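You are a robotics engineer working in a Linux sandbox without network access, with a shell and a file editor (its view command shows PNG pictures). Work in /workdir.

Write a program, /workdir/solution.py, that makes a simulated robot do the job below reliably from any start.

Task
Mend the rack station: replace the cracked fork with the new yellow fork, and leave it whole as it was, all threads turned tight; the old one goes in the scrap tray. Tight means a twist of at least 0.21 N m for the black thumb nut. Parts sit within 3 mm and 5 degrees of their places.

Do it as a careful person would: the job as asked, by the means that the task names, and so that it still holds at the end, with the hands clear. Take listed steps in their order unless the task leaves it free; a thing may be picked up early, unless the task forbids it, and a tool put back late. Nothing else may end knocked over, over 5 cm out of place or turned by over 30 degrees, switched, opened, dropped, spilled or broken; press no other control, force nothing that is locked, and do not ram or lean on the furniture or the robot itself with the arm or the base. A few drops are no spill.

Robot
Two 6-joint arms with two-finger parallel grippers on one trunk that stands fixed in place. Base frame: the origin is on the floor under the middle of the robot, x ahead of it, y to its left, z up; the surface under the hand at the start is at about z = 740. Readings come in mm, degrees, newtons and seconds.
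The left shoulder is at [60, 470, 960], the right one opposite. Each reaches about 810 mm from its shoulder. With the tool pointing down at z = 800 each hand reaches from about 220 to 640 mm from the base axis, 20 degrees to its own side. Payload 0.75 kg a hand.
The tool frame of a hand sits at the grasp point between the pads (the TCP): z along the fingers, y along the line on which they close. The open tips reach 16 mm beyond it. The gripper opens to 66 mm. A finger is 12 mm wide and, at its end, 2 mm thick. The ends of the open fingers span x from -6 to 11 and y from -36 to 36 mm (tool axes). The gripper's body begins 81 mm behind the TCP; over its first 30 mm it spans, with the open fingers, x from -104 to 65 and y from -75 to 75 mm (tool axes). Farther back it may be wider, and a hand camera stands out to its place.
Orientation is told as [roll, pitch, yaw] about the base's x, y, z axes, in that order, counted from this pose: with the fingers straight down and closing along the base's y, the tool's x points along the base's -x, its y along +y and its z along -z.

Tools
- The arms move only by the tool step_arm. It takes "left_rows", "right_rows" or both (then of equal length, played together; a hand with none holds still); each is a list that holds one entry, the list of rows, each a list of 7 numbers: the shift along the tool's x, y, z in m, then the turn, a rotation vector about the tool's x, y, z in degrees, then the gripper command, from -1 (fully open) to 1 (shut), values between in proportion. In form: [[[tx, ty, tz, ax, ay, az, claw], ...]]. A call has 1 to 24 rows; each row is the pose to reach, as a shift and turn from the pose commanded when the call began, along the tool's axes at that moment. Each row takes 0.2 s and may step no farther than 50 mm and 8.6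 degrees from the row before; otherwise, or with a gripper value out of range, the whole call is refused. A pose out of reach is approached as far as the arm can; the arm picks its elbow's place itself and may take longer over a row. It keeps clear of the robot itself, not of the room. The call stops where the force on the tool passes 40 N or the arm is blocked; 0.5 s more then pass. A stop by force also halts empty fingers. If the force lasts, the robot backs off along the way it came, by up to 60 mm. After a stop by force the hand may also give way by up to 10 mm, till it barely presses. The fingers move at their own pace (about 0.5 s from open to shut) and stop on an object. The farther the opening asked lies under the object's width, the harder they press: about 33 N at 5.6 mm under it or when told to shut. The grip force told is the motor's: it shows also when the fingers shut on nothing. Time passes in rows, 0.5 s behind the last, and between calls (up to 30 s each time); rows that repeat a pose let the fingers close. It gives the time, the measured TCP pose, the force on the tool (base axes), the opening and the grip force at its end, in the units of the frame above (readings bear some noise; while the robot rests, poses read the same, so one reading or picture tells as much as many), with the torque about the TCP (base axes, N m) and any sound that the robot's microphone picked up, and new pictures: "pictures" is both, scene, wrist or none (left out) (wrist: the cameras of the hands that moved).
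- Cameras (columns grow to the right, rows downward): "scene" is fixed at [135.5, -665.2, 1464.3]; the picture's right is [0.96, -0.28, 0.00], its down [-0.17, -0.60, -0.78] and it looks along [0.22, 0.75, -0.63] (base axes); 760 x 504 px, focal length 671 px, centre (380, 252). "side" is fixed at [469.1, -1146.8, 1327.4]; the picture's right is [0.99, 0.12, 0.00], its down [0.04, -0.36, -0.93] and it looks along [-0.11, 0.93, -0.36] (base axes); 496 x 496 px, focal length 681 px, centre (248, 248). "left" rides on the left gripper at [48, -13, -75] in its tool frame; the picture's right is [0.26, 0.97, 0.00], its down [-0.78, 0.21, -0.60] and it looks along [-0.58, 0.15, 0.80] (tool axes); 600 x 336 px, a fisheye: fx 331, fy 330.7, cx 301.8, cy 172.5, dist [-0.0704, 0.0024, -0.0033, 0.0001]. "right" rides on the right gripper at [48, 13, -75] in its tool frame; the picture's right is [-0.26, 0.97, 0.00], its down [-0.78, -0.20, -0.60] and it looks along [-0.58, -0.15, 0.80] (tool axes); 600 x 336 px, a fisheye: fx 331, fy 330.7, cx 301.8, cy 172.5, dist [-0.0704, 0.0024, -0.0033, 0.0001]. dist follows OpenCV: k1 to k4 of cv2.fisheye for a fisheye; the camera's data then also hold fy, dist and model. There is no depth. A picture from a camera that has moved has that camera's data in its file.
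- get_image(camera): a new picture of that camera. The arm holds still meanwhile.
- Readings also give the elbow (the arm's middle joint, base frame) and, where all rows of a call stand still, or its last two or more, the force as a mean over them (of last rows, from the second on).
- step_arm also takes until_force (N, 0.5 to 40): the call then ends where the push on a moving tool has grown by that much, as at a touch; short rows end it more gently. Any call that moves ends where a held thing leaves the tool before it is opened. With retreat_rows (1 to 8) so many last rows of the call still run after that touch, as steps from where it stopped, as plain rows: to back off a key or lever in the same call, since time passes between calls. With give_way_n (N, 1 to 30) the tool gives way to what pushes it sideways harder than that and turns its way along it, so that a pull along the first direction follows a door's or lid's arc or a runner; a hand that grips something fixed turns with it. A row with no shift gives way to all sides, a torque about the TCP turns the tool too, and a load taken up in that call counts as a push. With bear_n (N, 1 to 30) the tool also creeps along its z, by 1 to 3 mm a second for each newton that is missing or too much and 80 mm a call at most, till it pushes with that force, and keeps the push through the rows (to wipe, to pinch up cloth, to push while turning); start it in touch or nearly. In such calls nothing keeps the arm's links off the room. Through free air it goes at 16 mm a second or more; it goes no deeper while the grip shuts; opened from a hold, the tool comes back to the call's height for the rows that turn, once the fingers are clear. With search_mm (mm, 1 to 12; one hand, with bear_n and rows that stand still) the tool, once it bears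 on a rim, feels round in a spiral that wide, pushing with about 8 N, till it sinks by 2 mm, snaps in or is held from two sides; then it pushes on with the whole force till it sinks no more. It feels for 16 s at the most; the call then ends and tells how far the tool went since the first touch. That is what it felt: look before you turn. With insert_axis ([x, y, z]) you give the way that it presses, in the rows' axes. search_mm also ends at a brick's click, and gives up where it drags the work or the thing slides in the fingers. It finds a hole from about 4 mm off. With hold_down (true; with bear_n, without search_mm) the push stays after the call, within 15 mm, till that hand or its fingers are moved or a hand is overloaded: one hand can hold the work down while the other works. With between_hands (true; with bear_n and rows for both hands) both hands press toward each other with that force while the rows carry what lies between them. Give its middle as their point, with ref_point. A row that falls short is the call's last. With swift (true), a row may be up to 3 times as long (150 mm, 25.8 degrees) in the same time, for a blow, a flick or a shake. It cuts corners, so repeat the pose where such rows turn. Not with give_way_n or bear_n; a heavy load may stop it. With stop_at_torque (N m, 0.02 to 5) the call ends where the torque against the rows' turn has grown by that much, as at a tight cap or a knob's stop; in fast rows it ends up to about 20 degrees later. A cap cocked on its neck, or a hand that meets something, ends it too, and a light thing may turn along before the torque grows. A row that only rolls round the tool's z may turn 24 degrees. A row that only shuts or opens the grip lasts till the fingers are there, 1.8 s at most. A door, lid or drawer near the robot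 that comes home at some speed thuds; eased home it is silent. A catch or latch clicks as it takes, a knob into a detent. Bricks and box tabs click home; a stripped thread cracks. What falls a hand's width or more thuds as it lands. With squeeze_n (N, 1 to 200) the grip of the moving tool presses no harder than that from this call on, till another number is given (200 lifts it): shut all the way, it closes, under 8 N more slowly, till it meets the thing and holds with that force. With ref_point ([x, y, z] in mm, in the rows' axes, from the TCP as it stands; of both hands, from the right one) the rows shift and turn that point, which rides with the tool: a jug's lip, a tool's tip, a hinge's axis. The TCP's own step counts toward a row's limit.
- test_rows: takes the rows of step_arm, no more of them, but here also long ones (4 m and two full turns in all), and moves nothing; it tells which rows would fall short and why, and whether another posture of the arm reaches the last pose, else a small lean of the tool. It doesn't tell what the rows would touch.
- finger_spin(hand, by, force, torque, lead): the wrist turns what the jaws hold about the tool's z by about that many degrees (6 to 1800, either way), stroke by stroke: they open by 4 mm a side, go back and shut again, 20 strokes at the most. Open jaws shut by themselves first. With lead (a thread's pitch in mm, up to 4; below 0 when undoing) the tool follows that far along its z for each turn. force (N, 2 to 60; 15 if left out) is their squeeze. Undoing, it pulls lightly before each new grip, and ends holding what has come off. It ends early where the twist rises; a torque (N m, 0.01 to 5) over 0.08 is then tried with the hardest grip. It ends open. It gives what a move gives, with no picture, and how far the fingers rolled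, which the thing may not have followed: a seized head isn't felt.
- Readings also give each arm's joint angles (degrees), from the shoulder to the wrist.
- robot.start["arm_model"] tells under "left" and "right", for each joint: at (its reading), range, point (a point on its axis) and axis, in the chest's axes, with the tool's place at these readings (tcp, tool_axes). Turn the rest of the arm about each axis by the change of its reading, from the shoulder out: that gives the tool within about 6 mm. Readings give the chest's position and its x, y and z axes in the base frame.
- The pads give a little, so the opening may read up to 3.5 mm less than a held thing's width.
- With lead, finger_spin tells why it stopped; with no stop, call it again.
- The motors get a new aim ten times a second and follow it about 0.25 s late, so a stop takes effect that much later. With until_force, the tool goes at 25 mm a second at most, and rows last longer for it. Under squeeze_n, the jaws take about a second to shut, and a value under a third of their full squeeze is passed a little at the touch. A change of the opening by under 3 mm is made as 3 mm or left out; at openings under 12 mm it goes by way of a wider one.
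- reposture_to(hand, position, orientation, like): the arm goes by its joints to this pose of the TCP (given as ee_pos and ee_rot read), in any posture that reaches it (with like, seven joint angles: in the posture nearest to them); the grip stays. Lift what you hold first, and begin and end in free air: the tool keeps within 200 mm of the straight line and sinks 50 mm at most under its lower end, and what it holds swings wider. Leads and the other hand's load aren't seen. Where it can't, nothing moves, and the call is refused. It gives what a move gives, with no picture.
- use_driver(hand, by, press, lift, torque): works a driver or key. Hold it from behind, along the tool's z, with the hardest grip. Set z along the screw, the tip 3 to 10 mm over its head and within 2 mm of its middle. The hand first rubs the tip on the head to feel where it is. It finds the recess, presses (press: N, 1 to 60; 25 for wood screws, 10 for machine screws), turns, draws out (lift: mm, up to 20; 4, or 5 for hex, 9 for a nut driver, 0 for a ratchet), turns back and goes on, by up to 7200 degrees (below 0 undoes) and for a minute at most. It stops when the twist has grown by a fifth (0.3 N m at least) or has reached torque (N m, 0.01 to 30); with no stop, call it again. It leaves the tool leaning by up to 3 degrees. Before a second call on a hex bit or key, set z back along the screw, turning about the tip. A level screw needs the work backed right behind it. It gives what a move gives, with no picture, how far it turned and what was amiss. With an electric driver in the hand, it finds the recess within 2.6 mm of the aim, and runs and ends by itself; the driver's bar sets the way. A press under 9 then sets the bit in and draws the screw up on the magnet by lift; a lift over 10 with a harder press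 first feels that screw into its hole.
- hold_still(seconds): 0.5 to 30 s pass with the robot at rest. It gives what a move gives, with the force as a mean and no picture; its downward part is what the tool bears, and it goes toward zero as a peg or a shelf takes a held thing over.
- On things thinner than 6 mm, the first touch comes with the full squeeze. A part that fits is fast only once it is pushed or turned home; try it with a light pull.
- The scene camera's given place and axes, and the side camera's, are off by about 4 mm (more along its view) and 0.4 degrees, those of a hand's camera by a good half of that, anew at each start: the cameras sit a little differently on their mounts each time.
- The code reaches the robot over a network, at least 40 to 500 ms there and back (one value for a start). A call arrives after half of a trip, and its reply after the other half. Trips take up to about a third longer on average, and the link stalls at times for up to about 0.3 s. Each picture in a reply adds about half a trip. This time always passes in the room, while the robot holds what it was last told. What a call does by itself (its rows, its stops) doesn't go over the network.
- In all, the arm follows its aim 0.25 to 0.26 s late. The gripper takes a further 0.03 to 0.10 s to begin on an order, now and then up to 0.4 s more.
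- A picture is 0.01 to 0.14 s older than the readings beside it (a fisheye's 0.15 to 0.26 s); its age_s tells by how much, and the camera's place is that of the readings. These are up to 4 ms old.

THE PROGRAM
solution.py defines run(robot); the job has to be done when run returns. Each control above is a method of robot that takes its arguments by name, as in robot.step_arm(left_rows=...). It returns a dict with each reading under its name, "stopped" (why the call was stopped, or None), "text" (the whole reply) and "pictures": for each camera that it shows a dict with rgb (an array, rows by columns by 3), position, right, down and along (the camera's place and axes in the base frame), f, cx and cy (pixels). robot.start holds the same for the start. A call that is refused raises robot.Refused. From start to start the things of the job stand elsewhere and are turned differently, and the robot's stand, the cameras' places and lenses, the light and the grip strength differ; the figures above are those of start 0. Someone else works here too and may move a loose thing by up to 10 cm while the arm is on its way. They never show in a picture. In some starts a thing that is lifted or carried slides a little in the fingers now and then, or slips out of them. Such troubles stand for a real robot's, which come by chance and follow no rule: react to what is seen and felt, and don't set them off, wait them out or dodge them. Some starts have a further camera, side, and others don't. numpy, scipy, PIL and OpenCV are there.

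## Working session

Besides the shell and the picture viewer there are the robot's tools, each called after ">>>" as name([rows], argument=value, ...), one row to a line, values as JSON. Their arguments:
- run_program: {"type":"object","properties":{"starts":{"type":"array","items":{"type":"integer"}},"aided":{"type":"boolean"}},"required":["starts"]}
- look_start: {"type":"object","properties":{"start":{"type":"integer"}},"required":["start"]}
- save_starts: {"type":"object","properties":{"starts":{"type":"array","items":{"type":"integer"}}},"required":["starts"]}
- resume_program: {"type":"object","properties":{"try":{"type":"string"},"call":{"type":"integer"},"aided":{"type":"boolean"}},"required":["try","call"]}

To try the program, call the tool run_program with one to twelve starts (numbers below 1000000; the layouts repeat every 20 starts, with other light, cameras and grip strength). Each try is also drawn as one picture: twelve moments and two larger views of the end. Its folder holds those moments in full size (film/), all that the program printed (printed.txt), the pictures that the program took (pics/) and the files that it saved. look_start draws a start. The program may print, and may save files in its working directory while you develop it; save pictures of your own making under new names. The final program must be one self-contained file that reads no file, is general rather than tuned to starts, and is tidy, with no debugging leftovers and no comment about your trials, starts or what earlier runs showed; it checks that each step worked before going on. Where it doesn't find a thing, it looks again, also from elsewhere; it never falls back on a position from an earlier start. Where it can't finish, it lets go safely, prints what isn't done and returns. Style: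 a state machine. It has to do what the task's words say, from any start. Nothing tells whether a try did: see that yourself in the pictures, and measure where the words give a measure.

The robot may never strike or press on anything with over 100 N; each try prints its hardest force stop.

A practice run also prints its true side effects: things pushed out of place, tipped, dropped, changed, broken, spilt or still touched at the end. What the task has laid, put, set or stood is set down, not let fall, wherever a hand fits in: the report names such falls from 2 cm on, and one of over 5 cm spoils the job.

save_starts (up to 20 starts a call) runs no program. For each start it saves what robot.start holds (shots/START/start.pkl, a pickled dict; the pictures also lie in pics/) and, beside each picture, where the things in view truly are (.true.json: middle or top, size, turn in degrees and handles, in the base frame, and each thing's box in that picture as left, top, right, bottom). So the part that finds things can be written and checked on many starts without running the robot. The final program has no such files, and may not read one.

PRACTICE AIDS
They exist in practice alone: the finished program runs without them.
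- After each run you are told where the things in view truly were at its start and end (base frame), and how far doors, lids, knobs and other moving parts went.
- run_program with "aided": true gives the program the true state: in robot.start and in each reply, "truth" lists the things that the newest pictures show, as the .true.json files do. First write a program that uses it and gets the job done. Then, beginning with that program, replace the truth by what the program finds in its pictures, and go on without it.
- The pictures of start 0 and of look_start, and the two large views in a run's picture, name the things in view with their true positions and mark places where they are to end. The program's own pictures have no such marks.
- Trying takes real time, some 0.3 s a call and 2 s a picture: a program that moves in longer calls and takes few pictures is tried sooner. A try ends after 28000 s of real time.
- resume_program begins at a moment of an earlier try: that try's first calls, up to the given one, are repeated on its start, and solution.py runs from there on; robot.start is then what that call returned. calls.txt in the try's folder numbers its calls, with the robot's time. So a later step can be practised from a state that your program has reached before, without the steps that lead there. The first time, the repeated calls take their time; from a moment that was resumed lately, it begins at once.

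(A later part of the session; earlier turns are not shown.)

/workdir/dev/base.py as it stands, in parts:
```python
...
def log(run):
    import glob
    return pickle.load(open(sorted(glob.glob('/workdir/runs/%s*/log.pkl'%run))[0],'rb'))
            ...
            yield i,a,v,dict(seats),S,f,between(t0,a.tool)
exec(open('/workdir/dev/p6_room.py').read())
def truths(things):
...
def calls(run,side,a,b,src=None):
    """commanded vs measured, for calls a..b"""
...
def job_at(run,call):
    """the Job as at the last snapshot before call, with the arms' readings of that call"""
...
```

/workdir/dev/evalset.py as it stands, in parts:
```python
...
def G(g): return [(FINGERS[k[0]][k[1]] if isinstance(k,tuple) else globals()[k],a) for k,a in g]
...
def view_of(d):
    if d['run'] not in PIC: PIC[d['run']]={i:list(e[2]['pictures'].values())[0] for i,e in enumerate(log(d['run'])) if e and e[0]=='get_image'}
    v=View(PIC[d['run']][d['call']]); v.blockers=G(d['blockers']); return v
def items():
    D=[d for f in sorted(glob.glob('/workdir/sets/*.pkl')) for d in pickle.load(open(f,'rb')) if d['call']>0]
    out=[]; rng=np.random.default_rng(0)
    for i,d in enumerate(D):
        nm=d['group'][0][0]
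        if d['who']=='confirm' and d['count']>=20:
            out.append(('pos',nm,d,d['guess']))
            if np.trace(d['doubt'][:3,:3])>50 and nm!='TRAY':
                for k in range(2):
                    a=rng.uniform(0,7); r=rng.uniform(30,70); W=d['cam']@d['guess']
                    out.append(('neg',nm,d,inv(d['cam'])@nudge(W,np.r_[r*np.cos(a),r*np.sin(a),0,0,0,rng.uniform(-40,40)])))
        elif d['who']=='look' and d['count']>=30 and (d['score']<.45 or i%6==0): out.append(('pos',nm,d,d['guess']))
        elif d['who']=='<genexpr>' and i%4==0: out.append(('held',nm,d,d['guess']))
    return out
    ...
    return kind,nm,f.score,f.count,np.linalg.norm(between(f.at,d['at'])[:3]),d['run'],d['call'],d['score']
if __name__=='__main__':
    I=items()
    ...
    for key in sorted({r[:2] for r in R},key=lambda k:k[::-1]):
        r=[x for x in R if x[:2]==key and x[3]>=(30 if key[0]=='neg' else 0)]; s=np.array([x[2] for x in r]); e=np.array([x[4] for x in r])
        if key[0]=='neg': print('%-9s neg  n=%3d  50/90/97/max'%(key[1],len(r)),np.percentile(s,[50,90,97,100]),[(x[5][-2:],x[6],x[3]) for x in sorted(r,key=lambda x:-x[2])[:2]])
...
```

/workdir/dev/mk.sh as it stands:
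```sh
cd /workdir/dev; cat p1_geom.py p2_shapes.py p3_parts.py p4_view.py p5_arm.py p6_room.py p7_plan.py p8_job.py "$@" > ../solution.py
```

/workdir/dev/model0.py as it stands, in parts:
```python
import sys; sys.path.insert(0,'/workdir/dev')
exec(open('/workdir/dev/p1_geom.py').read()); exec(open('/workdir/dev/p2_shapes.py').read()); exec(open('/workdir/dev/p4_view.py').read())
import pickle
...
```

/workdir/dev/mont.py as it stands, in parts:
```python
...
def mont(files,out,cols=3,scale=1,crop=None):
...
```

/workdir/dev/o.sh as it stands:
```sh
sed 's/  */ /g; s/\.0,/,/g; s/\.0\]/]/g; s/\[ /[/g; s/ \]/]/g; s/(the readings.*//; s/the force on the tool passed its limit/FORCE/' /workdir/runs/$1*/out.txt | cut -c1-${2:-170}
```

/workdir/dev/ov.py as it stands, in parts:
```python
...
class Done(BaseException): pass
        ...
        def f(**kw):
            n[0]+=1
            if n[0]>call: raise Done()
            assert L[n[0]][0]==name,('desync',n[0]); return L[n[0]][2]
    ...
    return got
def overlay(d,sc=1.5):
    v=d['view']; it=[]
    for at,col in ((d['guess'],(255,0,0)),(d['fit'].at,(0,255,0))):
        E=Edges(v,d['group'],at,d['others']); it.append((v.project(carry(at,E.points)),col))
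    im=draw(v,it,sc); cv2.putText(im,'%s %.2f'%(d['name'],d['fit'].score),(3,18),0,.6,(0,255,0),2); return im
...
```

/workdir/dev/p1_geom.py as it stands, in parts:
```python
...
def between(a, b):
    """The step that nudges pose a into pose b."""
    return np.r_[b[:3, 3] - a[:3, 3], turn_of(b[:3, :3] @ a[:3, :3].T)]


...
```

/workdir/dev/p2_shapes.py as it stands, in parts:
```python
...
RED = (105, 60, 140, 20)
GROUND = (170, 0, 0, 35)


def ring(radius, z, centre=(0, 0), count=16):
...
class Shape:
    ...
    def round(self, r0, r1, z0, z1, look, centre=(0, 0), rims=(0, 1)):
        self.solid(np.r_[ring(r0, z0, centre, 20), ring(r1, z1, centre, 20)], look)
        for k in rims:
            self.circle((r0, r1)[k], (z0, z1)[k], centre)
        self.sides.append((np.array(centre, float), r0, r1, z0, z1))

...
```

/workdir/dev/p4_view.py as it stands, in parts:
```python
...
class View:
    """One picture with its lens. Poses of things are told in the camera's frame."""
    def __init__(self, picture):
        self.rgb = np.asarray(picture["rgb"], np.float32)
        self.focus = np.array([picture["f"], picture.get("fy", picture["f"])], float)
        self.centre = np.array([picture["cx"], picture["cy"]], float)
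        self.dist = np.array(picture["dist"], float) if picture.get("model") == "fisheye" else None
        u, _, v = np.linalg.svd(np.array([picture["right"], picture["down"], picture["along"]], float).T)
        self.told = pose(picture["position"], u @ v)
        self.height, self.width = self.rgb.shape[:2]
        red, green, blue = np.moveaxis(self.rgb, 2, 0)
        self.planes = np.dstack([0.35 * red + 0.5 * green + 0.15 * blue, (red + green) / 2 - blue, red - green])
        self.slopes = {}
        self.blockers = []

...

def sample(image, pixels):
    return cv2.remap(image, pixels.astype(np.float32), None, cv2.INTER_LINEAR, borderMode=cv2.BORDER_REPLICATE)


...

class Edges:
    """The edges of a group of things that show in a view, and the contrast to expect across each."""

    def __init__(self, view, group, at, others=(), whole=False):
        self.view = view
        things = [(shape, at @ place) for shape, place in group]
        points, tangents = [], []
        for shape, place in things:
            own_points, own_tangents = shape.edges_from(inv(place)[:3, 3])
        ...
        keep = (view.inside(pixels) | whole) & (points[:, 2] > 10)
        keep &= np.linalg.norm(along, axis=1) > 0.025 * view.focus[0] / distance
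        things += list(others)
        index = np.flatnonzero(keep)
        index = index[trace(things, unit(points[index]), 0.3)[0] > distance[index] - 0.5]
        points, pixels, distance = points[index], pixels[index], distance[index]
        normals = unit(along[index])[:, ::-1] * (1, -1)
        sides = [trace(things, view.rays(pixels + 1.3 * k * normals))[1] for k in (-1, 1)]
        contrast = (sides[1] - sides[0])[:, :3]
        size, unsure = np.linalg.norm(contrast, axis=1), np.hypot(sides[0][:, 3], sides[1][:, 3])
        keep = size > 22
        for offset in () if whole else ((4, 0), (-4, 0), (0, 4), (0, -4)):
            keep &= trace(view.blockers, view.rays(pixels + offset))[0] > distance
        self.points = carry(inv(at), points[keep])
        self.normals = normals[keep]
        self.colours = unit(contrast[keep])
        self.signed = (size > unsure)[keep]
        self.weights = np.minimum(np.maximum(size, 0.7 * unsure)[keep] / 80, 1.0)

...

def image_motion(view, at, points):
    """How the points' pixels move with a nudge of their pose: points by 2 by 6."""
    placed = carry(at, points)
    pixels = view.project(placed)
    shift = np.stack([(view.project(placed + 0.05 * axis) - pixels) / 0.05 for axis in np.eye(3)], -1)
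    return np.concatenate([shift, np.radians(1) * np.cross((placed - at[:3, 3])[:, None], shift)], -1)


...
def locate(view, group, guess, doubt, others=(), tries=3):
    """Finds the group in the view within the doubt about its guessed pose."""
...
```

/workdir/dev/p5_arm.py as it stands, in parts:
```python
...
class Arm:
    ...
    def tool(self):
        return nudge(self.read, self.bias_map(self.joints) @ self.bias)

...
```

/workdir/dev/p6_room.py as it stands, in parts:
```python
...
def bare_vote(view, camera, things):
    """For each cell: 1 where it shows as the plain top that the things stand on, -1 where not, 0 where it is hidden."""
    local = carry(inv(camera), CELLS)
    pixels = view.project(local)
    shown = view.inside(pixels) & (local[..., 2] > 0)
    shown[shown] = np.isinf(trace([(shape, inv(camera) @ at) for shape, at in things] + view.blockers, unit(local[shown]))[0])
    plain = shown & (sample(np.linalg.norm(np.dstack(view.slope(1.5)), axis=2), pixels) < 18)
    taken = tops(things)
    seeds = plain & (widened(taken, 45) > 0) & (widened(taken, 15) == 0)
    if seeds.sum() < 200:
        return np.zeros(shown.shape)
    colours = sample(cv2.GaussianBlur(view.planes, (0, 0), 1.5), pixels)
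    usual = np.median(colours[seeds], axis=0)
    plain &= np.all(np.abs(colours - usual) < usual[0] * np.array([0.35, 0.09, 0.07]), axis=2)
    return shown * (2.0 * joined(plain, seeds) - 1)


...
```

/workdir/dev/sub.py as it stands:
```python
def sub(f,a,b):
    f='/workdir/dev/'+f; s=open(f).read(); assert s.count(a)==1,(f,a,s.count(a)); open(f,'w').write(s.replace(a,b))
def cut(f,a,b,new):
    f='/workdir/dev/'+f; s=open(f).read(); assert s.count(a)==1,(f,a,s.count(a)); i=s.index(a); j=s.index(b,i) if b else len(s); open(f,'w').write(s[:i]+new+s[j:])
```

```bash
cd /workdir && sed -i "s/if x\[:2\]==key and x\[3\]>=(30 if key\[0\]=='neg' else 0)\]/if x[:2]==key and (key[0]!='neg' or x[3]>=30 and x[4]>4)]/; s/^        elif d\['who'\]=='<genexpr>' and i%4==0/        elif d['who']=='<genexpr>' and i%4==1/" dev/evalset.py && cat > /tmp/v1.py <<'E'
def slope(self, blur):
    if blur not in self.slopes:
        smooth = cv2.GaussianBlur(self.planes, (0, 0), blur)
        raw = [cv2.Sobel(smooth, cv2.CV_32F, 1 - k, k) * (blur + 1) for k in (0, 1)]
        busy = np.sqrt(cv2.GaussianBlur((raw[0] ** 2 + raw[1] ** 2).sum(2), (0, 0), SIG))
        light = cv2.GaussianBlur(self.planes[..., 0], (0, 0), 6)
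        scale = (GAIN / (busy + FLOOR + FL * light))[..., None]
        self.slopes[blur] = [r * scale for r in raw]
    return self.slopes[blur]
View.slope=slope
SIG,GAIN,FLOOR,FL=eval(os.environ.get('P','5,40,60,0.3'))
E
export OMP_NUM_THREADS=1; python3 dev/evalset.py | cut -c1-80; for P in 5,40,60,0.3 8,30,40,0.2; do echo $P; P=$P python3 dev/evalset.py /tmp/v1.py | cut -c1-80; done
```

```text
BAR       held n= 17  min/3/10/50  [0.47 0.5  0.56 0.63] dev [0. 0.] [('t0', 329
BAR       neg  n= 43  50/90/97/max [0.06 0.24 0.33 0.35] [('t3', 292, 152), ('t7
BAR       pos  n= 38  min/3/10/50  [0.36 0.37 0.42 0.57] dev [0. 0.] [('t0', 317
BASE      pos  n=145  min/3/10/50  [0.26 0.3  0.39 0.6 ] dev [0. 0.] [('t0', 360
HOLDER    held n= 13  min/3/10/50  [0.37 0.39 0.41 0.48] dev [0. 0.] [('t2', 36)
HOLDER    neg  n= 28  50/90/97/max [0.02 0.14 0.16 0.17] [('t6', 503, 281), ('t7
HOLDER    pos  n= 32  min/3/10/50  [0.41 0.42 0.44 0.55] dev [0. 0.] [('t7', 503
NEW_FORK  held n=  9  min/3/10/50  [0.48 0.49 0.52 0.77] dev [0. 0.] [('t0', 252
NEW_FORK  neg  n= 49  50/90/97/max [0.04 0.24 0.3  0.34] [('t0', 266, 127), ('t2
NEW_FORK  pos  n= 38  min/3/10/50  [0.1  0.14 0.46 0.84] dev [0. 0.] [('t4', 227
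NUT       held n= 35  min/3/10/50  [0.48 0.5  0.56 0.73] dev [0. 0.] [('t2', 107
NUT       neg  n= 54  50/90/97/max [0.07 0.23 0.51 0.73] [('t3', 179, 32), ('t7'
NUT       pos  n= 57  min/3/10/50  [0.47 0.52 0.58 0.73] dev [0. 0.] [('t7', 178
OLD_FORK  held n=  8  min/3/10/50  [0.57 0.57 0.57 0.66] dev [0. 0.] [('t4', 214
OLD_FORK  neg  n= 20  50/90/97/max [0.03 0.1  0.2  0.23] [('t2', 231, 225), ('t6
OLD_FORK  pos  n= 17  min/3/10/50  [0.55 0.59 0.63 0.69] dev [0. 0.] [('t7', 220
TRAY      pos  n=  2  min/3/10/50  [0.98 0.98 0.98 0.99] dev [0. 0.] [('t7', 226
5,40,60,0.3
BAR       held n= 17  min/3/10/50  [0.6  0.64 0.69 0.74] dev [0.13 0.21] [('t0',
BAR       neg  n= 44  50/90/97/max [0.08 0.33 0.42 0.48] [('t3', 208, 132), ('t4
BAR       pos  n= 38  min/3/10/50  [0.53 0.54 0.61 0.73] dev [0.29 0.47] [('t4',
BASE      pos  n=145  min/3/10/50  [0.37 0.46 0.53 0.7 ] dev [0.23 0.5 ] [('t7',
HOLDER    held n= 13  min/3/10/50  [0.49 0.5  0.52 0.58] dev [0.15 0.23] [('t0',
HOLDER    neg  n= 28  50/90/97/max [0.06 0.18 0.2  0.2 ] [('t7', 499, 266), ('t6
HOLDER    pos  n= 32  min/3/10/50  [0.5  0.55 0.58 0.71] dev [0.23 0.28] [('t0',
NEW_FORK  held n=  9  min/3/10/50  [0.66 0.68 0.71 0.87] dev [0.1  0.16] [('t0',
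NEW_FORK  neg  n= 49  50/90/97/max [0.07 0.27 0.33 0.33] [('t2', 237, 126), ('t0
NEW_FORK  pos  n= 38  min/3/10/50  [0.13 0.34 0.65 0.93] dev [0.23 7.26] [('t4',
NUT       held n= 35  min/3/10/50  [0.58 0.58 0.65 0.77] dev [0.2  0.25] [('t7',
NUT       neg  n= 54  50/90/97/max [0.1  0.37 0.59 0.86] [('t7', 178, 55), ('t3'
NUT       pos  n= 57  min/3/10/50  [0.63 0.66 0.7  0.81] dev [0.18 0.26] [('t7',
OLD_FORK  held n=  8  min/3/10/50  [0.72 0.72 0.73 0.76] dev [0.11 0.12] [('t4',
OLD_FORK  neg  n= 20  50/90/97/max [0.05 0.19 0.24 0.27] [('t2', 231, 229), ('t6
OLD_FORK  pos  n= 17  min/3/10/50  [0.7  0.74 0.79 0.84] dev [0.08 0.33] [('t7',
TRAY      pos  n=  2  min/3/10/50  [0.98 0.98 0.98 0.99] dev [0.07 0.07] [('t7',
8,30,40,0.2
BAR       held n= 17  min/3/10/50  [0.58 0.61 0.67 0.73] dev [0.21 0.21] [('t0',
BAR       neg  n= 44  50/90/97/max [0.09 0.32 0.42 0.46] [('t3', 208, 132), ('t4
BAR       pos  n= 38  min/3/10/50  [0.49 0.51 0.6  0.71] dev [0.29 0.48] [('t4',
BASE      pos  n=145  min/3/10/50  [0.35 0.43 0.51 0.67] dev [0.21 0.49] [('t7',
HOLDER    held n= 13  min/3/10/50  [0.48 0.49 0.51 0.56] dev [0.16 0.23] [('t0',
HOLDER    neg  n= 28  50/90/97/max [0.05 0.18 0.19 0.2 ] [('t7', 499, 267), ('t6
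HOLDER    pos  n= 32  min/3/10/50  [0.5  0.54 0.56 0.7 ] dev [0.22 0.26] [('t0',
NEW_FORK  held n=  9  min/3/10/50  [0.65 0.66 0.7  0.86] dev [0.1  0.13] [('t0',
NEW_FORK  neg  n= 49  50/90/97/max [0.05 0.26 0.33 0.33] [('t2', 237, 125), ('t0
NEW_FORK  pos  n= 38  min/3/10/50  [0.2  0.32 0.65 0.92] dev [0.23 1.  ] [('t4',
NUT       held n= 35  min/3/10/50  [0.56 0.59 0.65 0.76] dev [0.2  0.28] [('t2',
NUT       neg  n= 53  50/90/97/max [0.1  0.36 0.58 0.84] [('t7', 178, 55), ('t3'
NUT       pos  n= 57  min/3/10/50  [0.61 0.64 0.68 0.79] dev [0.16 0.25] [('t7',
OLD_FORK  held n=  8  min/3/10/50  [0.71 0.71 0.71 0.74] dev [0.11 0.11] [('t4',
OLD_FORK  neg  n= 20  50/90/97/max [0.05 0.15 0.24 0.27] [('t2', 231, 229), ('t6
OLD_FORK  pos  n= 17  min/3/10/50  [0.68 0.72 0.77 0.83] dev [0.08 0.33] [('t7',
TRAY      pos  n=  2  min/3/10/50  [0.97 0.97 0.98 0.98] dev [0.06 0.06] [('t7',
```

```bash
cd /workdir && cat > /tmp/v2.py <<'E'
exec(open('/tmp/v1.py').read())
src=open('/workdir/dev/p4_view.py').read(); src=src[src.index('class Edges'):src.index('def image_motion')]
TH,KEEP=eval(os.environ.get('Q','240,0'))
src=src.replace("""        contrast = (sides[1] - sides[0])[:, :3]
        size, unsure = np.linalg.norm(contrast, axis=1), np.hypot(sides[0][:, 3], sides[1][:, 3])
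""","""        contrast = (sides[1] - sides[0])[:, :3]
        size, unsure = np.linalg.norm(contrast, axis=1), np.hypot(sides[0][:, 3], sides[1][:, 3])
        if len(pixels) and not whole:
            if not hasattr(view,'glare'): view.glare=cv2.dilate(cv2.GaussianBlur(view.rgb.min(2),(0,0),1.5),np.ones((5,5)))
            lit=[(sample(view.glare,(pixels+4*k*normals)[None])[0]>TH)&(look[:,0]>105) for k,look in zip((-1,1),sides)]
            for l,look in zip(lit,sides): look[l]=(250,0,0,20)
            contrast = (sides[1] - sides[0])[:, :3]
            size, unsure = np.linalg.norm(contrast, axis=1), np.hypot(sides[0][:, 3], sides[1][:, 3])
            both=lit[0]&lit[1]; contrast[both]=(1,0,0); size[both]=KEEP
""")
exec(src)
E
export OMP_NUM_THREADS=1; for Q in 240,0 240,24; do echo $Q; Q=$Q python3 dev/evalset.py /tmp/v2.py | grep -v -e OLD -e TRAY -e HOLDER| cut -c1-110; done
```

```text
240,0
BAR       held n= 17  min/3/10/50  [0.59 0.64 0.69 0.74] dev [0.22 0.29] [('t0', 329), ('t0', 195)]
BAR       neg  n= 44  50/90/97/max [0.09 0.35 0.42 0.48] [('t3', 208, 132), ('t4', 198, 132)]
BAR       pos  n= 38  min/3/10/50  [0.53 0.54 0.62 0.75] dev [0.31 0.47] [('t4', 185), ('t7', 193)]
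BASE      pos  n=145  min/3/10/50  [0.43 0.48 0.55 0.71] dev [0.23 0.62] [('t4', 185), ('t7', 256)]
NEW_FORK  held n=  9  min/3/10/50  [0.73 0.73 0.74 0.87] dev [0.1  0.11] [('t0', 250), ('t0', 252)]
NEW_FORK  neg  n= 49  50/90/97/max [0.07 0.28 0.33 0.34] [('t0', 241, 73), ('t2', 237, 126)]
NEW_FORK  pos  n= 38  min/3/10/50  [0.59 0.73 0.77 0.93] dev [0.26 0.5 ] [('t4', 234), ('t0', 248)]
NUT       held n= 35  min/3/10/50  [0.58 0.58 0.65 0.77] dev [0.2  0.25] [('t7', 90), ('t2', 107)]
NUT       neg  n= 54  50/90/97/max [0.1  0.37 0.59 0.86] [('t7', 178, 55), ('t3', 179, 32)]
NUT       pos  n= 57  min/3/10/50  [0.63 0.66 0.7  0.81] dev [0.18 0.26] [('t7', 373), ('t7', 387)]
240,24
BAR       held n= 17  min/3/10/50  [0.59 0.64 0.69 0.74] dev [0.22 0.29] [('t0', 329), ('t0', 195)]
BAR       neg  n= 44  50/90/97/max [0.08 0.35 0.42 0.48] [('t3', 208, 132), ('t4', 198, 132)]
BAR       pos  n= 38  min/3/10/50  [0.53 0.54 0.62 0.74] dev [0.31 0.47] [('t4', 185), ('t7', 193)]
BASE      pos  n=145  min/3/10/50  [0.39 0.47 0.54 0.7 ] dev [0.23 0.62] [('t7', 256), ('t4', 185)]
NEW_FORK  held n=  9  min/3/10/50  [0.7  0.71 0.72 0.87] dev [0.1  0.11] [('t0', 252), ('t0', 250)]
NEW_FORK  neg  n= 49  50/90/97/max [0.07 0.28 0.33 0.33] [('t2', 237, 126), ('t0', 266, 127)]
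NEW_FORK  pos  n= 38  min/3/10/50  [0.59 0.7  0.76 0.93] dev [0.26 0.5 ] [('t4', 234), ('t0', 241)]
NUT       held n= 35  min/3/10/50  [0.58 0.58 0.65 0.77] dev [0.2  0.25] [('t7', 90), ('t2', 107)]
NUT       neg  n= 54  50/90/97/max [0.1  0.37 0.59 0.86] [('t7', 178, 55), ('t3', 179, 32)]
NUT       pos  n= 57  min/3/10/50  [0.63 0.66 0.7  0.81] dev [0.18 0.26] [('t7', 373), ('t7', 387)]
```

```bash
cd /workdir && cp dev/p4_view.py dev/old/p4_view_b.py && python3 - <<'E'
exec(open('dev/sub.py').read())
cut('p4_view.py',"    def slope(self, blur):","def sample(",'''    def gradients(self, blur):
        smooth = cv2.GaussianBlur(self.planes, (0, 0), blur)
        return [cv2.Sobel(smooth, cv2.CV_32F, 1 - k, k) * (blur + 1) for k in (0, 1)]

    def slope(self, blur):
        """Colour gradients, across and down, against how bright and how busy the picture is around them."""
        if blur not in self.slopes:
            across, down = self.gradients(blur)
            busy = np.sqrt(cv2.GaussianBlur(np.sum(across ** 2 + down ** 2, axis=2), (0, 0), 5))
            scale = 40 / (busy + 0.3 * self.light + 60)[..., None]
            self.slopes[blur] = across * scale, down * scale
        return self.slopes[blur]


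''')
sub('p4_view.py',"        self.slopes = {}\n","""        self.light = cv2.GaussianBlur(self.planes[..., 0], (0, 0), 6)
        self.glare = cv2.dilate(cv2.GaussianBlur(self.rgb.min(2), (0, 0), 1.5), np.ones((5, 5))) > 240
        self.slopes = {}
""")
sub('p4_view.py',"    def gradients(self, blur):",'''    def glaring(self, pixels):
        u, v = np.clip(np.round(pixels), 0, (self.width - 1, self.height - 1)).astype(int).T
        return self.glare[v, u]

    def gradients(self, blur):''')
sub('p4_view.py',"""        contrast = (sides[1] - sides[0])[:, :3]
""","""        for k, looks in () if whole else zip((-1, 1), sides):
            looks[view.glaring(pixels + 4 * k * normals) & (looks[:, 0] > 105)] = GLARE
        contrast = (sides[1] - sides[0])[:, :3]
""")
sub('p2_shapes.py',"GROUND = (170, 0, 0, 35)\n","GROUND = (170, 0, 0, 35)\nGLARE = (250, 0, 0, 20)\n")
sub('p6_room.py',"    plain = shown & (sample(np.linalg.norm(np.dstack(view.slope(1.5)), axis=2), pixels) < 18)\n","    plain = shown & (sample(np.linalg.norm(np.dstack(view.gradients(1.5)), axis=2) / (view.light + 30), pixels) < 1.2)\n")
E
cat > /tmp/a.py <<'E'
import sys; sys.argv=['x']
exec(open('/workdir/dev/evalset.py').read().split("if __name__")[0])
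src=open('/workdir/dev/ov.py').read(); exec(src[src.index('def overlay'):src.index("if __name__")])
ims=[]
for it in items():
    kind,nm,d,guess=it
    if kind=='neg' and (d['run'][-1],d['call']) in (('7',178),('3',179),('3',208),('4',198)):
        v=view_of(d); f=locate(v,G(d['group']),guess,d['doubt'],G(d['others']))
        if f.score>.4: ims.append(overlay(dict(view=v,group=G(d['group']),guess=guess,others=G(d['others']),fit=f,name=nm),1.1))
mont(ims,'v/m.png',2)
E
python3 /tmp/a.py; cat dev/dry.py
```

```text
exec(open('/workdir/dev/base.py').read())
import time,json,glob
def dry(n,rng=None,show=None):
    st=pickle.load(open(f'shots/{n}/start.pkl','rb')); tr=truths(json.load(open(sorted(glob.glob(f'shots/{n}/pics/*scene.true.json'))[0]))['things'])
    arms=[Arm(Fake(st),s) for s in ('left','right')]; S=tr['S']; k=Kit()
    for p in k.all:
        if p.seat is not None: p.place,p.at=Place.SEAT,S@p.seat
    k.new_fork.place,k.new_fork.at=Place.TABLE,tr['F']; k.tray.place,k.tray.at=Place.TABLE,tr['T']
    L=carry(inv(S),CELLS); foot=50 if n==7 else 80
    bare=(L[...,0]>-236)&(L[...,1]<296)&(L[...,1]>-335)&((L[...,0]<foot)|(np.abs(L[...,1])>260))
    inward=CELL*cv2.distanceTransform((~bare).astype(np.uint8),cv2.DIST_L2,5)
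    g=(740+~bare*np.minimum(6+1.4*inward,np.where(L[...,0]>40,270,45))).astype(np.float32); g[CELLS[...,0]<180]=840
    if rng is not None:
        for _ in range(100):
            at=nudge(tr['F'],np.r_[rng.uniform(-70,70,2),0,0,0,rng.uniform(-180,180)])
            if Relief(g,[(BASE,S)]+k.things(k.new_fork)).room(carry(at,k.new_fork.cloud),12)>-.5: k.new_fork.at=at; break
    Z=Place.SEAT; out=[]; t0=time.time()
    for v in range(8):
        moves,whole=rehearse(k,arms,S,g,v)
        if whole: break
    for m in moves:
        p=m.part; gi=[i for i,q in enumerate(p.grips) if np.allclose(q,m.grip)]
        out.append('%s%s%s%s'%(p.name.split()[1][:2],m.arm.side[0].upper(),gi[0] if gi else '~%.0f'%tilt_of(m.grip),'' if m.goal is Z else '(%d,%d)'%tuple((inv(S)@m.target)[:2,3])))
    print(n,'v%d'%v,'%.0fs'%(time.time()-t0),' '.join(out),'' if whole else '!!! %s %.0f'%((inv(S)@k.new_fork.at@pose((-30,0,0)))[:2,3],yaw_of(k.new_fork.at)))
if __name__=='__main__':
    for n in range(20): dry(n,np.random.default_rng(int(sys.argv[1])*100+n) if len(sys.argv)>1 else None)
```

View /workdir/v/m.png

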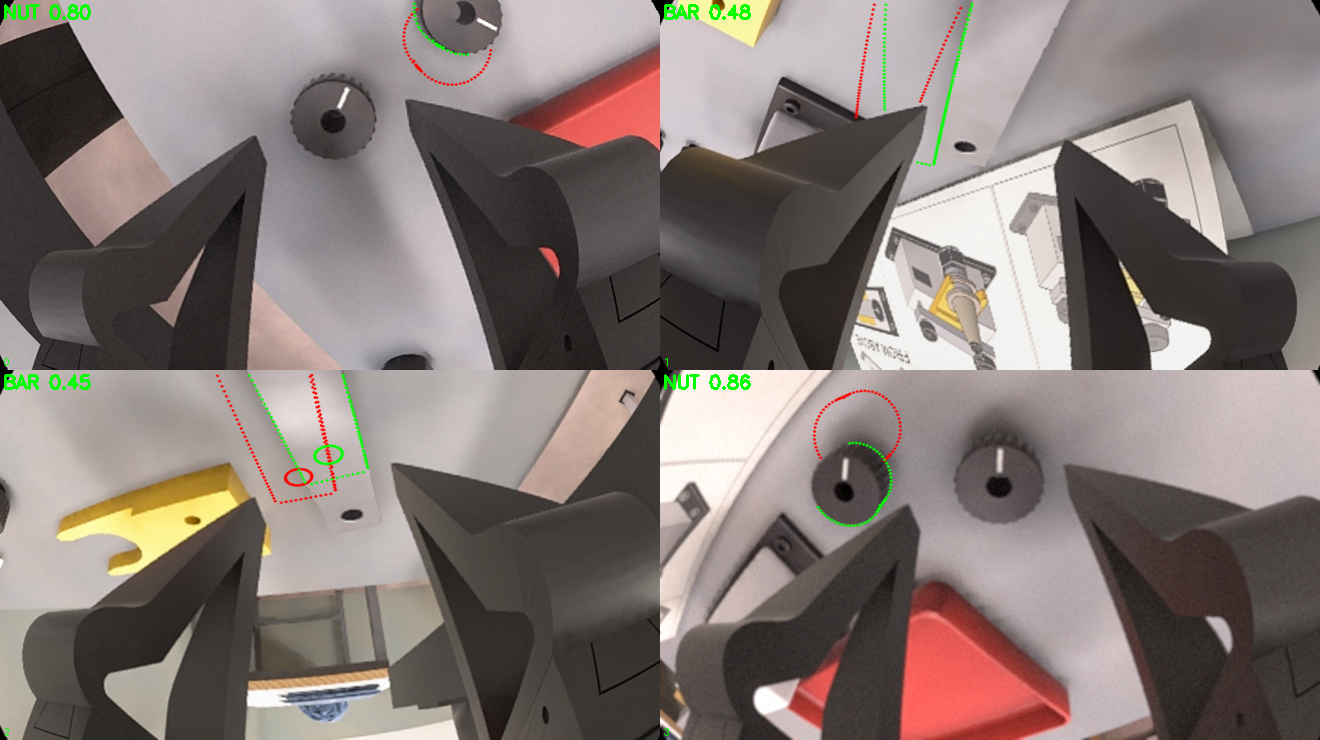

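```bash
cd /workdir && sh dev/o.sh 033_start7 130 | head -12; cat > /tmp/a.py <<'E'
exec(open('/workdir/dev/base.py').read())
np.set_printoptions(precision=1,suppress=True,linewidth=200)
for run,a,b in (('033_start0',556,584),('033_start7',508,547)):
    J,st=job_at(run,b); L=log(run); arm0=J.move.arm; side=arm0.side
    for i,arm,aim,k,r in calls(run,side,a,b):
        arm.bias=arm0.bias
        print(i,len(k[side+'_rows'][0]),between(J.move.target,arm.tool@J.held),'cmd-',(aim-arm.read)[:3,3],arm.force,end=' | ')
        if L[i+1][0]=='get_image': print([(t['centre'],t['yaw'],t['tilt']) for t in L[i+1][2]['truth'] if 'holder' in t['name']],end='')
        print()
E
python3 /tmp/a.py | cut -c1-190
```

```text
9 == the tool holder right grip [0] ~0 531 SEAT -> TABLE [13.7 -285.1] t=15
19 holder 0.45 206 [-0.1 -0.2 0.] 
37 == the right nut right grip [] ~0 538 SEAT -> TABLE [14.4 -135.1] t=74
98 == the left nut right grip [] ~4 590 SEAT -> TABLE [-15.8 -179.9] t=209
112 settle 5 [0.3 0.5 6. 0.3 -0.2 0.]
112 SETBACK Setback("the fingers don't get around the left nut")
112 RECOVER
114 == the left nut right grip [] ~4 590 SEAT -> TABLE [-15.8 -179.9] t=249
137 settle 4 [0.6 -1. -1.7 -0.3 0. -0.]
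167 held 0.70 61 [-0.3 -0.5 -0.8 0.1 2.3 0.] true-belief [0 0 1] yaw 0 tilt 6/4
178 nut 0.47 85 [0.3 -0.4 -0.] 
178 == the clamp bar left grip [4] ~28 591 SEAT -> TABLE [30.8 179.9] t=393Traceback (most recent call last):
  File "/tmp/a.py", line 4, in <module>
    J,st=job_at(run,b); L=log(run); arm0=J.move.arm; side=arm0.side
                          ~~~^^^^^
  File "<string>", line 4, in log
IndexError: list index out of range
```

```bash
cd /workdir && sed -i 's/for run,a,b in/for rn,a,b in/; s/job_at(run,b)/job_at(rn,b)/; s/log(run)/log(rn)/; s/calls(run,/calls(rn,/' /tmp/a.py; python3 /tmp/a.py | sed 's/  */ /g; s/\.0,/,/g' | cut -c1-170
```

```text
556 13 [-69.7 -7.8 5.5 -1.4 0.1 -0.6] cmd- [0.6 8.4 5.4] [-1.8 -2.9 -4.7] | 
557 4 [-67.9 -8.2 7.2 -1.4 -0.2 -0.4] cmd- [ 7.8 9.1 21.8] [ 0.8 0.5 -6.3] | [([327, -13, 837.0], -90, 1)]
559 10 [-49. -8. -1.3 -3.3 1.4 -0.1] cmd- [5.9 5.6 5. ] [-2.2 -3.9 -4.8] | [([348, -12, 829.0], -89, 4)]
561 15 [-40.1 -6.2 1.2 -2.7 1.6 -0. ] cmd- [1.5 4.6 2.1] [-1. -2. -4.2] | 
562 15 [-39.2 -4.7 1.8 -2.6 1.6 -0.3] cmd- [1. 3.6 1.9] [ 0. -0.3 -3.8] | 
563 12 [-27.7 -6.4 0.5 -3. 1.6 0.1] cmd- [6.3 5.3 5.6] [-3.5 -4.2 -3.3] | 
564 9 [-25.5 -7.4 0.3 -3.2 2.1 0.2] cmd- [10.5 6.1 6. ] [-6.4 -6.9 -1.9] | 
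565 13 [-25.8 -7.9 0.5 -3.6 2.4 0.2] cmd- [10.4 6. 8.4] [-5.3 -5.8 -4.8] | 
566 11 [-25.6 -7.6 0.3 -3.6 2.4 0.2] cmd- [10.4 6.4 3.4] [ -9.4 -11.2 2.8] | 
567 14 [-25.6 -8. 0.9 -3.7 2.4 0.1] cmd- [12.4 8.9 26.5] [ -2. -2.4 -12.1] | 
568 11 [-25.2 -7.2 0.3 -3.3 2.1 0.4] cmd- [ 8.4 2.9 -3.1] [-7.4 -8.3 10.7] | 
569 9 [-46.3 -6.2 -0.9 -2.9 1.7 -0.2] cmd- [-0.6 7.5 18. ] [ 2. 4.1 -6.1] | [([351, -10, 829.0], -89, 3)]
571 15 [-39.7 -6.9 3. -2.9 1.5 -0.2] cmd- [1.7 5.2 2.7] [-1.1 -2. -3.7] | 
572 15 [-39. -4.7 1.6 -2.6 1.4 -0.2] cmd- [1.5 3.9 3.7] [ 1.3 1. -3.6] | 
573 12 [-30. -2.7 2.7 -2.6 1.8 0.3] cmd- [8.7 2.6 5.3] [-3.4 -3.3 -4.6] | 
574 9 [-30.9 -3.4 3. -2.8 2.1 0.3] cmd- [11. 4.9 23.4] [ 0.3 5.2 -10.8] | 
575 10 [-28.5 -1.9 1.7 -2.1 1.6 0.2] cmd- [ 6. -0.7 -0.8] [-0.4 1.7 -0.7] | 
576 10 [-26.1 -1.7 2.5 -2.6 1.9 0.6] cmd- [12.2 1.3 5.6] [-3.5 -2.6 -4.8] | 
577 13 [-26.5 -2.1 2.8 -2.9 2.2 0.6] cmd- [12.6 2. 13.7] [ -1.8 0.4 -13.3] | 
578 13 [-24.5 -1.5 1.2 -2.5 1.9 0.3] cmd- [ 8.5 -1.5 -0.3] [-1.7 0. 1.5] | 
579 14 [-24.6 -6.7 2.2 -3.5 2.3 0. ] cmd- [11.3 7.2 26.5] [ 0.1 2.2 -11.7] | 
580 11 [-20.5 -3.8 1.3 -2.7 1.6 0.1] cmd- [ 5. 0.6 -2.5] [-1.7 -2. 1.7] | 
581 10 [-13.2 -5.2 1.9 -3.2 1.6 0.5] cmd- [7.3 4.3 6.2] [-2.8 -2.6 -5.4] | 
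582 10 [-4.9 -4.7 1.9 -3.1 1.8 0.6] cmd- [6.7 4.2 6.3] [-3.3 -3.5 -5.3] | 
583 9 [-1.7 -4.3 1.9 -3.2 2. 0.6] cmd- [9.1 3.7 6.3] [-5.1 -5.5 -3.1] | 
584 7 [-1.3 -3.6 1.1 -2.6 1.5 0. ] cmd- [-0.8 6.9 13.9] [ 2.1 3.5 -5.7] | 
508 6 [ 67.2 -282.7 63.3 -0.1 1.4 -0. ] cmd- [ 4.1 -1.2 14.8] [ 0.3 -0.5 -5.6] | 
509 14 [-62. -7. 65.1 -1.1 -0.5 -0.1] cmd- [0.4 6.1 3.3] [-2.2 -4.1 -4.6] | 
510 5 [-62.1 -2.9 14.1 -0.4 -0.3 0.1] cmd- [ 2. 1.1 -1.5] [-0.6 0.4 -3.5] | [([332, -63, 845.0], -89, 1)]
512 9 [-43.1 -1.7 0.6 -0.1 -0.2 0.4] cmd- [5.4 3.1 3. ] [-2.4 -3.5 -3.6] | [([352, -62, 832.0], -89, 1)]
514 15 [-36.5 -3.8 0.8 -0.1 0.6 0.4] cmd- [0.4 3.5 1.2] [-0.9 -2. -4.5] | 
515 15 [-37.2 -2.2 0.3 0. 0.5 0.4] cmd- [0.6 3.3 2. ] [-1.9 -2.4 -4.4] | 
516 15 [-35.5 -1.7 1.7 0.3 0.1 0.8] cmd- [-0.5 3.5 1. ] [-0.2 -1. -3.8] | 
517 15 [-38.1 -1.5 0.5 0.1 0.7 0.3] cmd- [0.6 3.4 2.1] [-1.2 -1.2 -3.8] | 
518 13 [-26.6 -0.3 0.7 0. 0.3 1. ] cmd- [7.1 2.1 4.2] [-3.9 -2.8 -5.9] | 
519 10 [-23.2 1. 0.6 -0.1 0.7 1.1] cmd- [9.8 0.7 4.3] [-5.2 -4.5 -3.4] | 
520 12 [-23.5 1.2 1. -0. 0.8 1.1] cmd- [11.6 2.9 21.3] [ -2.6 0.4 -14.9] | 
521 12 [-22.8 1.1 0.2 0.2 0.8 1.5] cmd- [ 8.7 -0.4 1.9] [-4.2 -3.3 -0.4] | 
522 14 [-22.6 0.3 1.2 -0.1 0.9 1.1] cmd- [11. 3.2 23.1] [ -1.1 1. -16.1] | 
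523 12 [-20.8 0.5 0.2 0.1 0.5 0.9] cmd- [ 6. -1.3 -4. ] [-2.9 -1.5 8.3] | 
524 9 [-44.2 -1.2 -0.7 -0.2 0.5 0.9] cmd- [-0.4 5.9 15.7] [ 2.8 3.8 -6.3] | [([351, -61, 830.0], -88, 1)]
526 15 [-35.9 -2.1 2.1 -0.2 0.1 0.4] cmd- [-0.2 3.7 1.9] [-2. -1.1 -4.1] | 
527 12 [-30.3 -2.6 1.7 -0.8 0.7 0.7] cmd- [9.9 4. 4. ] [-7.9 -8.4 -0.1] | 
528 12 [-30.5 -2.3 1.7 -0.7 0.8 0.9] cmd- [10.6 4.7 6.5] [-6.3 -6.8 -2.8] | 
529 12 [-24.3 1.4 0.6 -0. 0. 0.9] cmd- [5.7 1.9 2.5] [-2.8 -3.3 -3.8] | 
530 9 [-22.8 0.9 1.6 -0.3 0.4 1.3] cmd- [9.9 0.9 4. ] [-6.4 -5. -3.4] | 
531 12 [-23.1 0.7 1.9 -0.5 0.6 1.3] cmd- [9.9 0.8 6.3] [-5.2 -4.1 -6.5] | 
532 12 [-22.7 0.6 0.1 -0.4 0.4 1. ] cmd- [ 7.7 -1.4 -1.2] [-3.9 -3.2 2.3] | 
533 14 [-22.5 0.2 1.3 -0.4 0.6 0.8] cmd- [11. 3.7 23.6] [ -1. 1. -16.9] | 
534 12 [-20.9 0. 0.4 -0.4 0.4 1.2] cmd- [ 7.4 1. -1.3] [-6. -5.6 3.1] | 
535 9 [-43.1 -1.2 -0.1 -0.2 0.2 0.7] cmd- [-1.5 6.5 15.8] [ 3.4 3.6 -6.4] | [([352, -61, 830.0], -88, 0)]
537 15 [-38.4 -1.9 2.5 -0.5 0.4 0.6] cmd- [1.6 3.4 2. ] [-1.2 -1.7 -3.6] | 
538 15 [-38.4 -2.7 1.3 -0.8 0.5 0.7] cmd- [2.2 3.9 2.9] [-2.6 -2.5 -4. ] | 
539 15 [-36.4 0.3 3.2 -0. 0. 0.6] cmd- [1.6 2.2 1. ] [-0.5 -0.6 -3.7] | 
540 15 [-35.6 -0.7 1.4 -0.5 0.1 0.7] cmd- [0.7 1.9 2. ] [ 1.1 1.5 -4.4] | 
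541 12 [-26.2 -0.5 1.5 -0.4 0.4 0.9] cmd- [7. 1.6 3.9] [-4. -3.2 -4.7] | 
542 10 [-17.4 -1.7 1.3 -0.3 0.5 0.6] cmd- [5.5 2.4 4.1] [-4.2 -4.3 -4.5] | 
543 9 [-10.2 -1.8 1.4 -0.4 0.6 0.7] cmd- [6.2 2.3 4. ] [-2.8 -5.1 -5.3] | 
544 10 [-2.1 -1.8 1.3 -0.4 0.6 0.7] cmd- [6. 2.1 4.2] [-3.6 -3.8 -5. ] | 
545 8 [-0. -2. 1.4 -0.7 1. 0.8] cmd- [9.4 1.9 4.2] [-7. -5.9 -3.7] | 
546 7 [ 0.3 -1.9 0.5 -0.7 0.5 0.5] cmd- [-0.7 4.4 4.1] [-0.3 -1.3 0.2] | 
547 2 [ 1.7 -0.3 0.3 -0.4 0.2 0.5] cmd- [-1.7 3.2 4.2] [ 1.3 1.1 -1. ] | 
```

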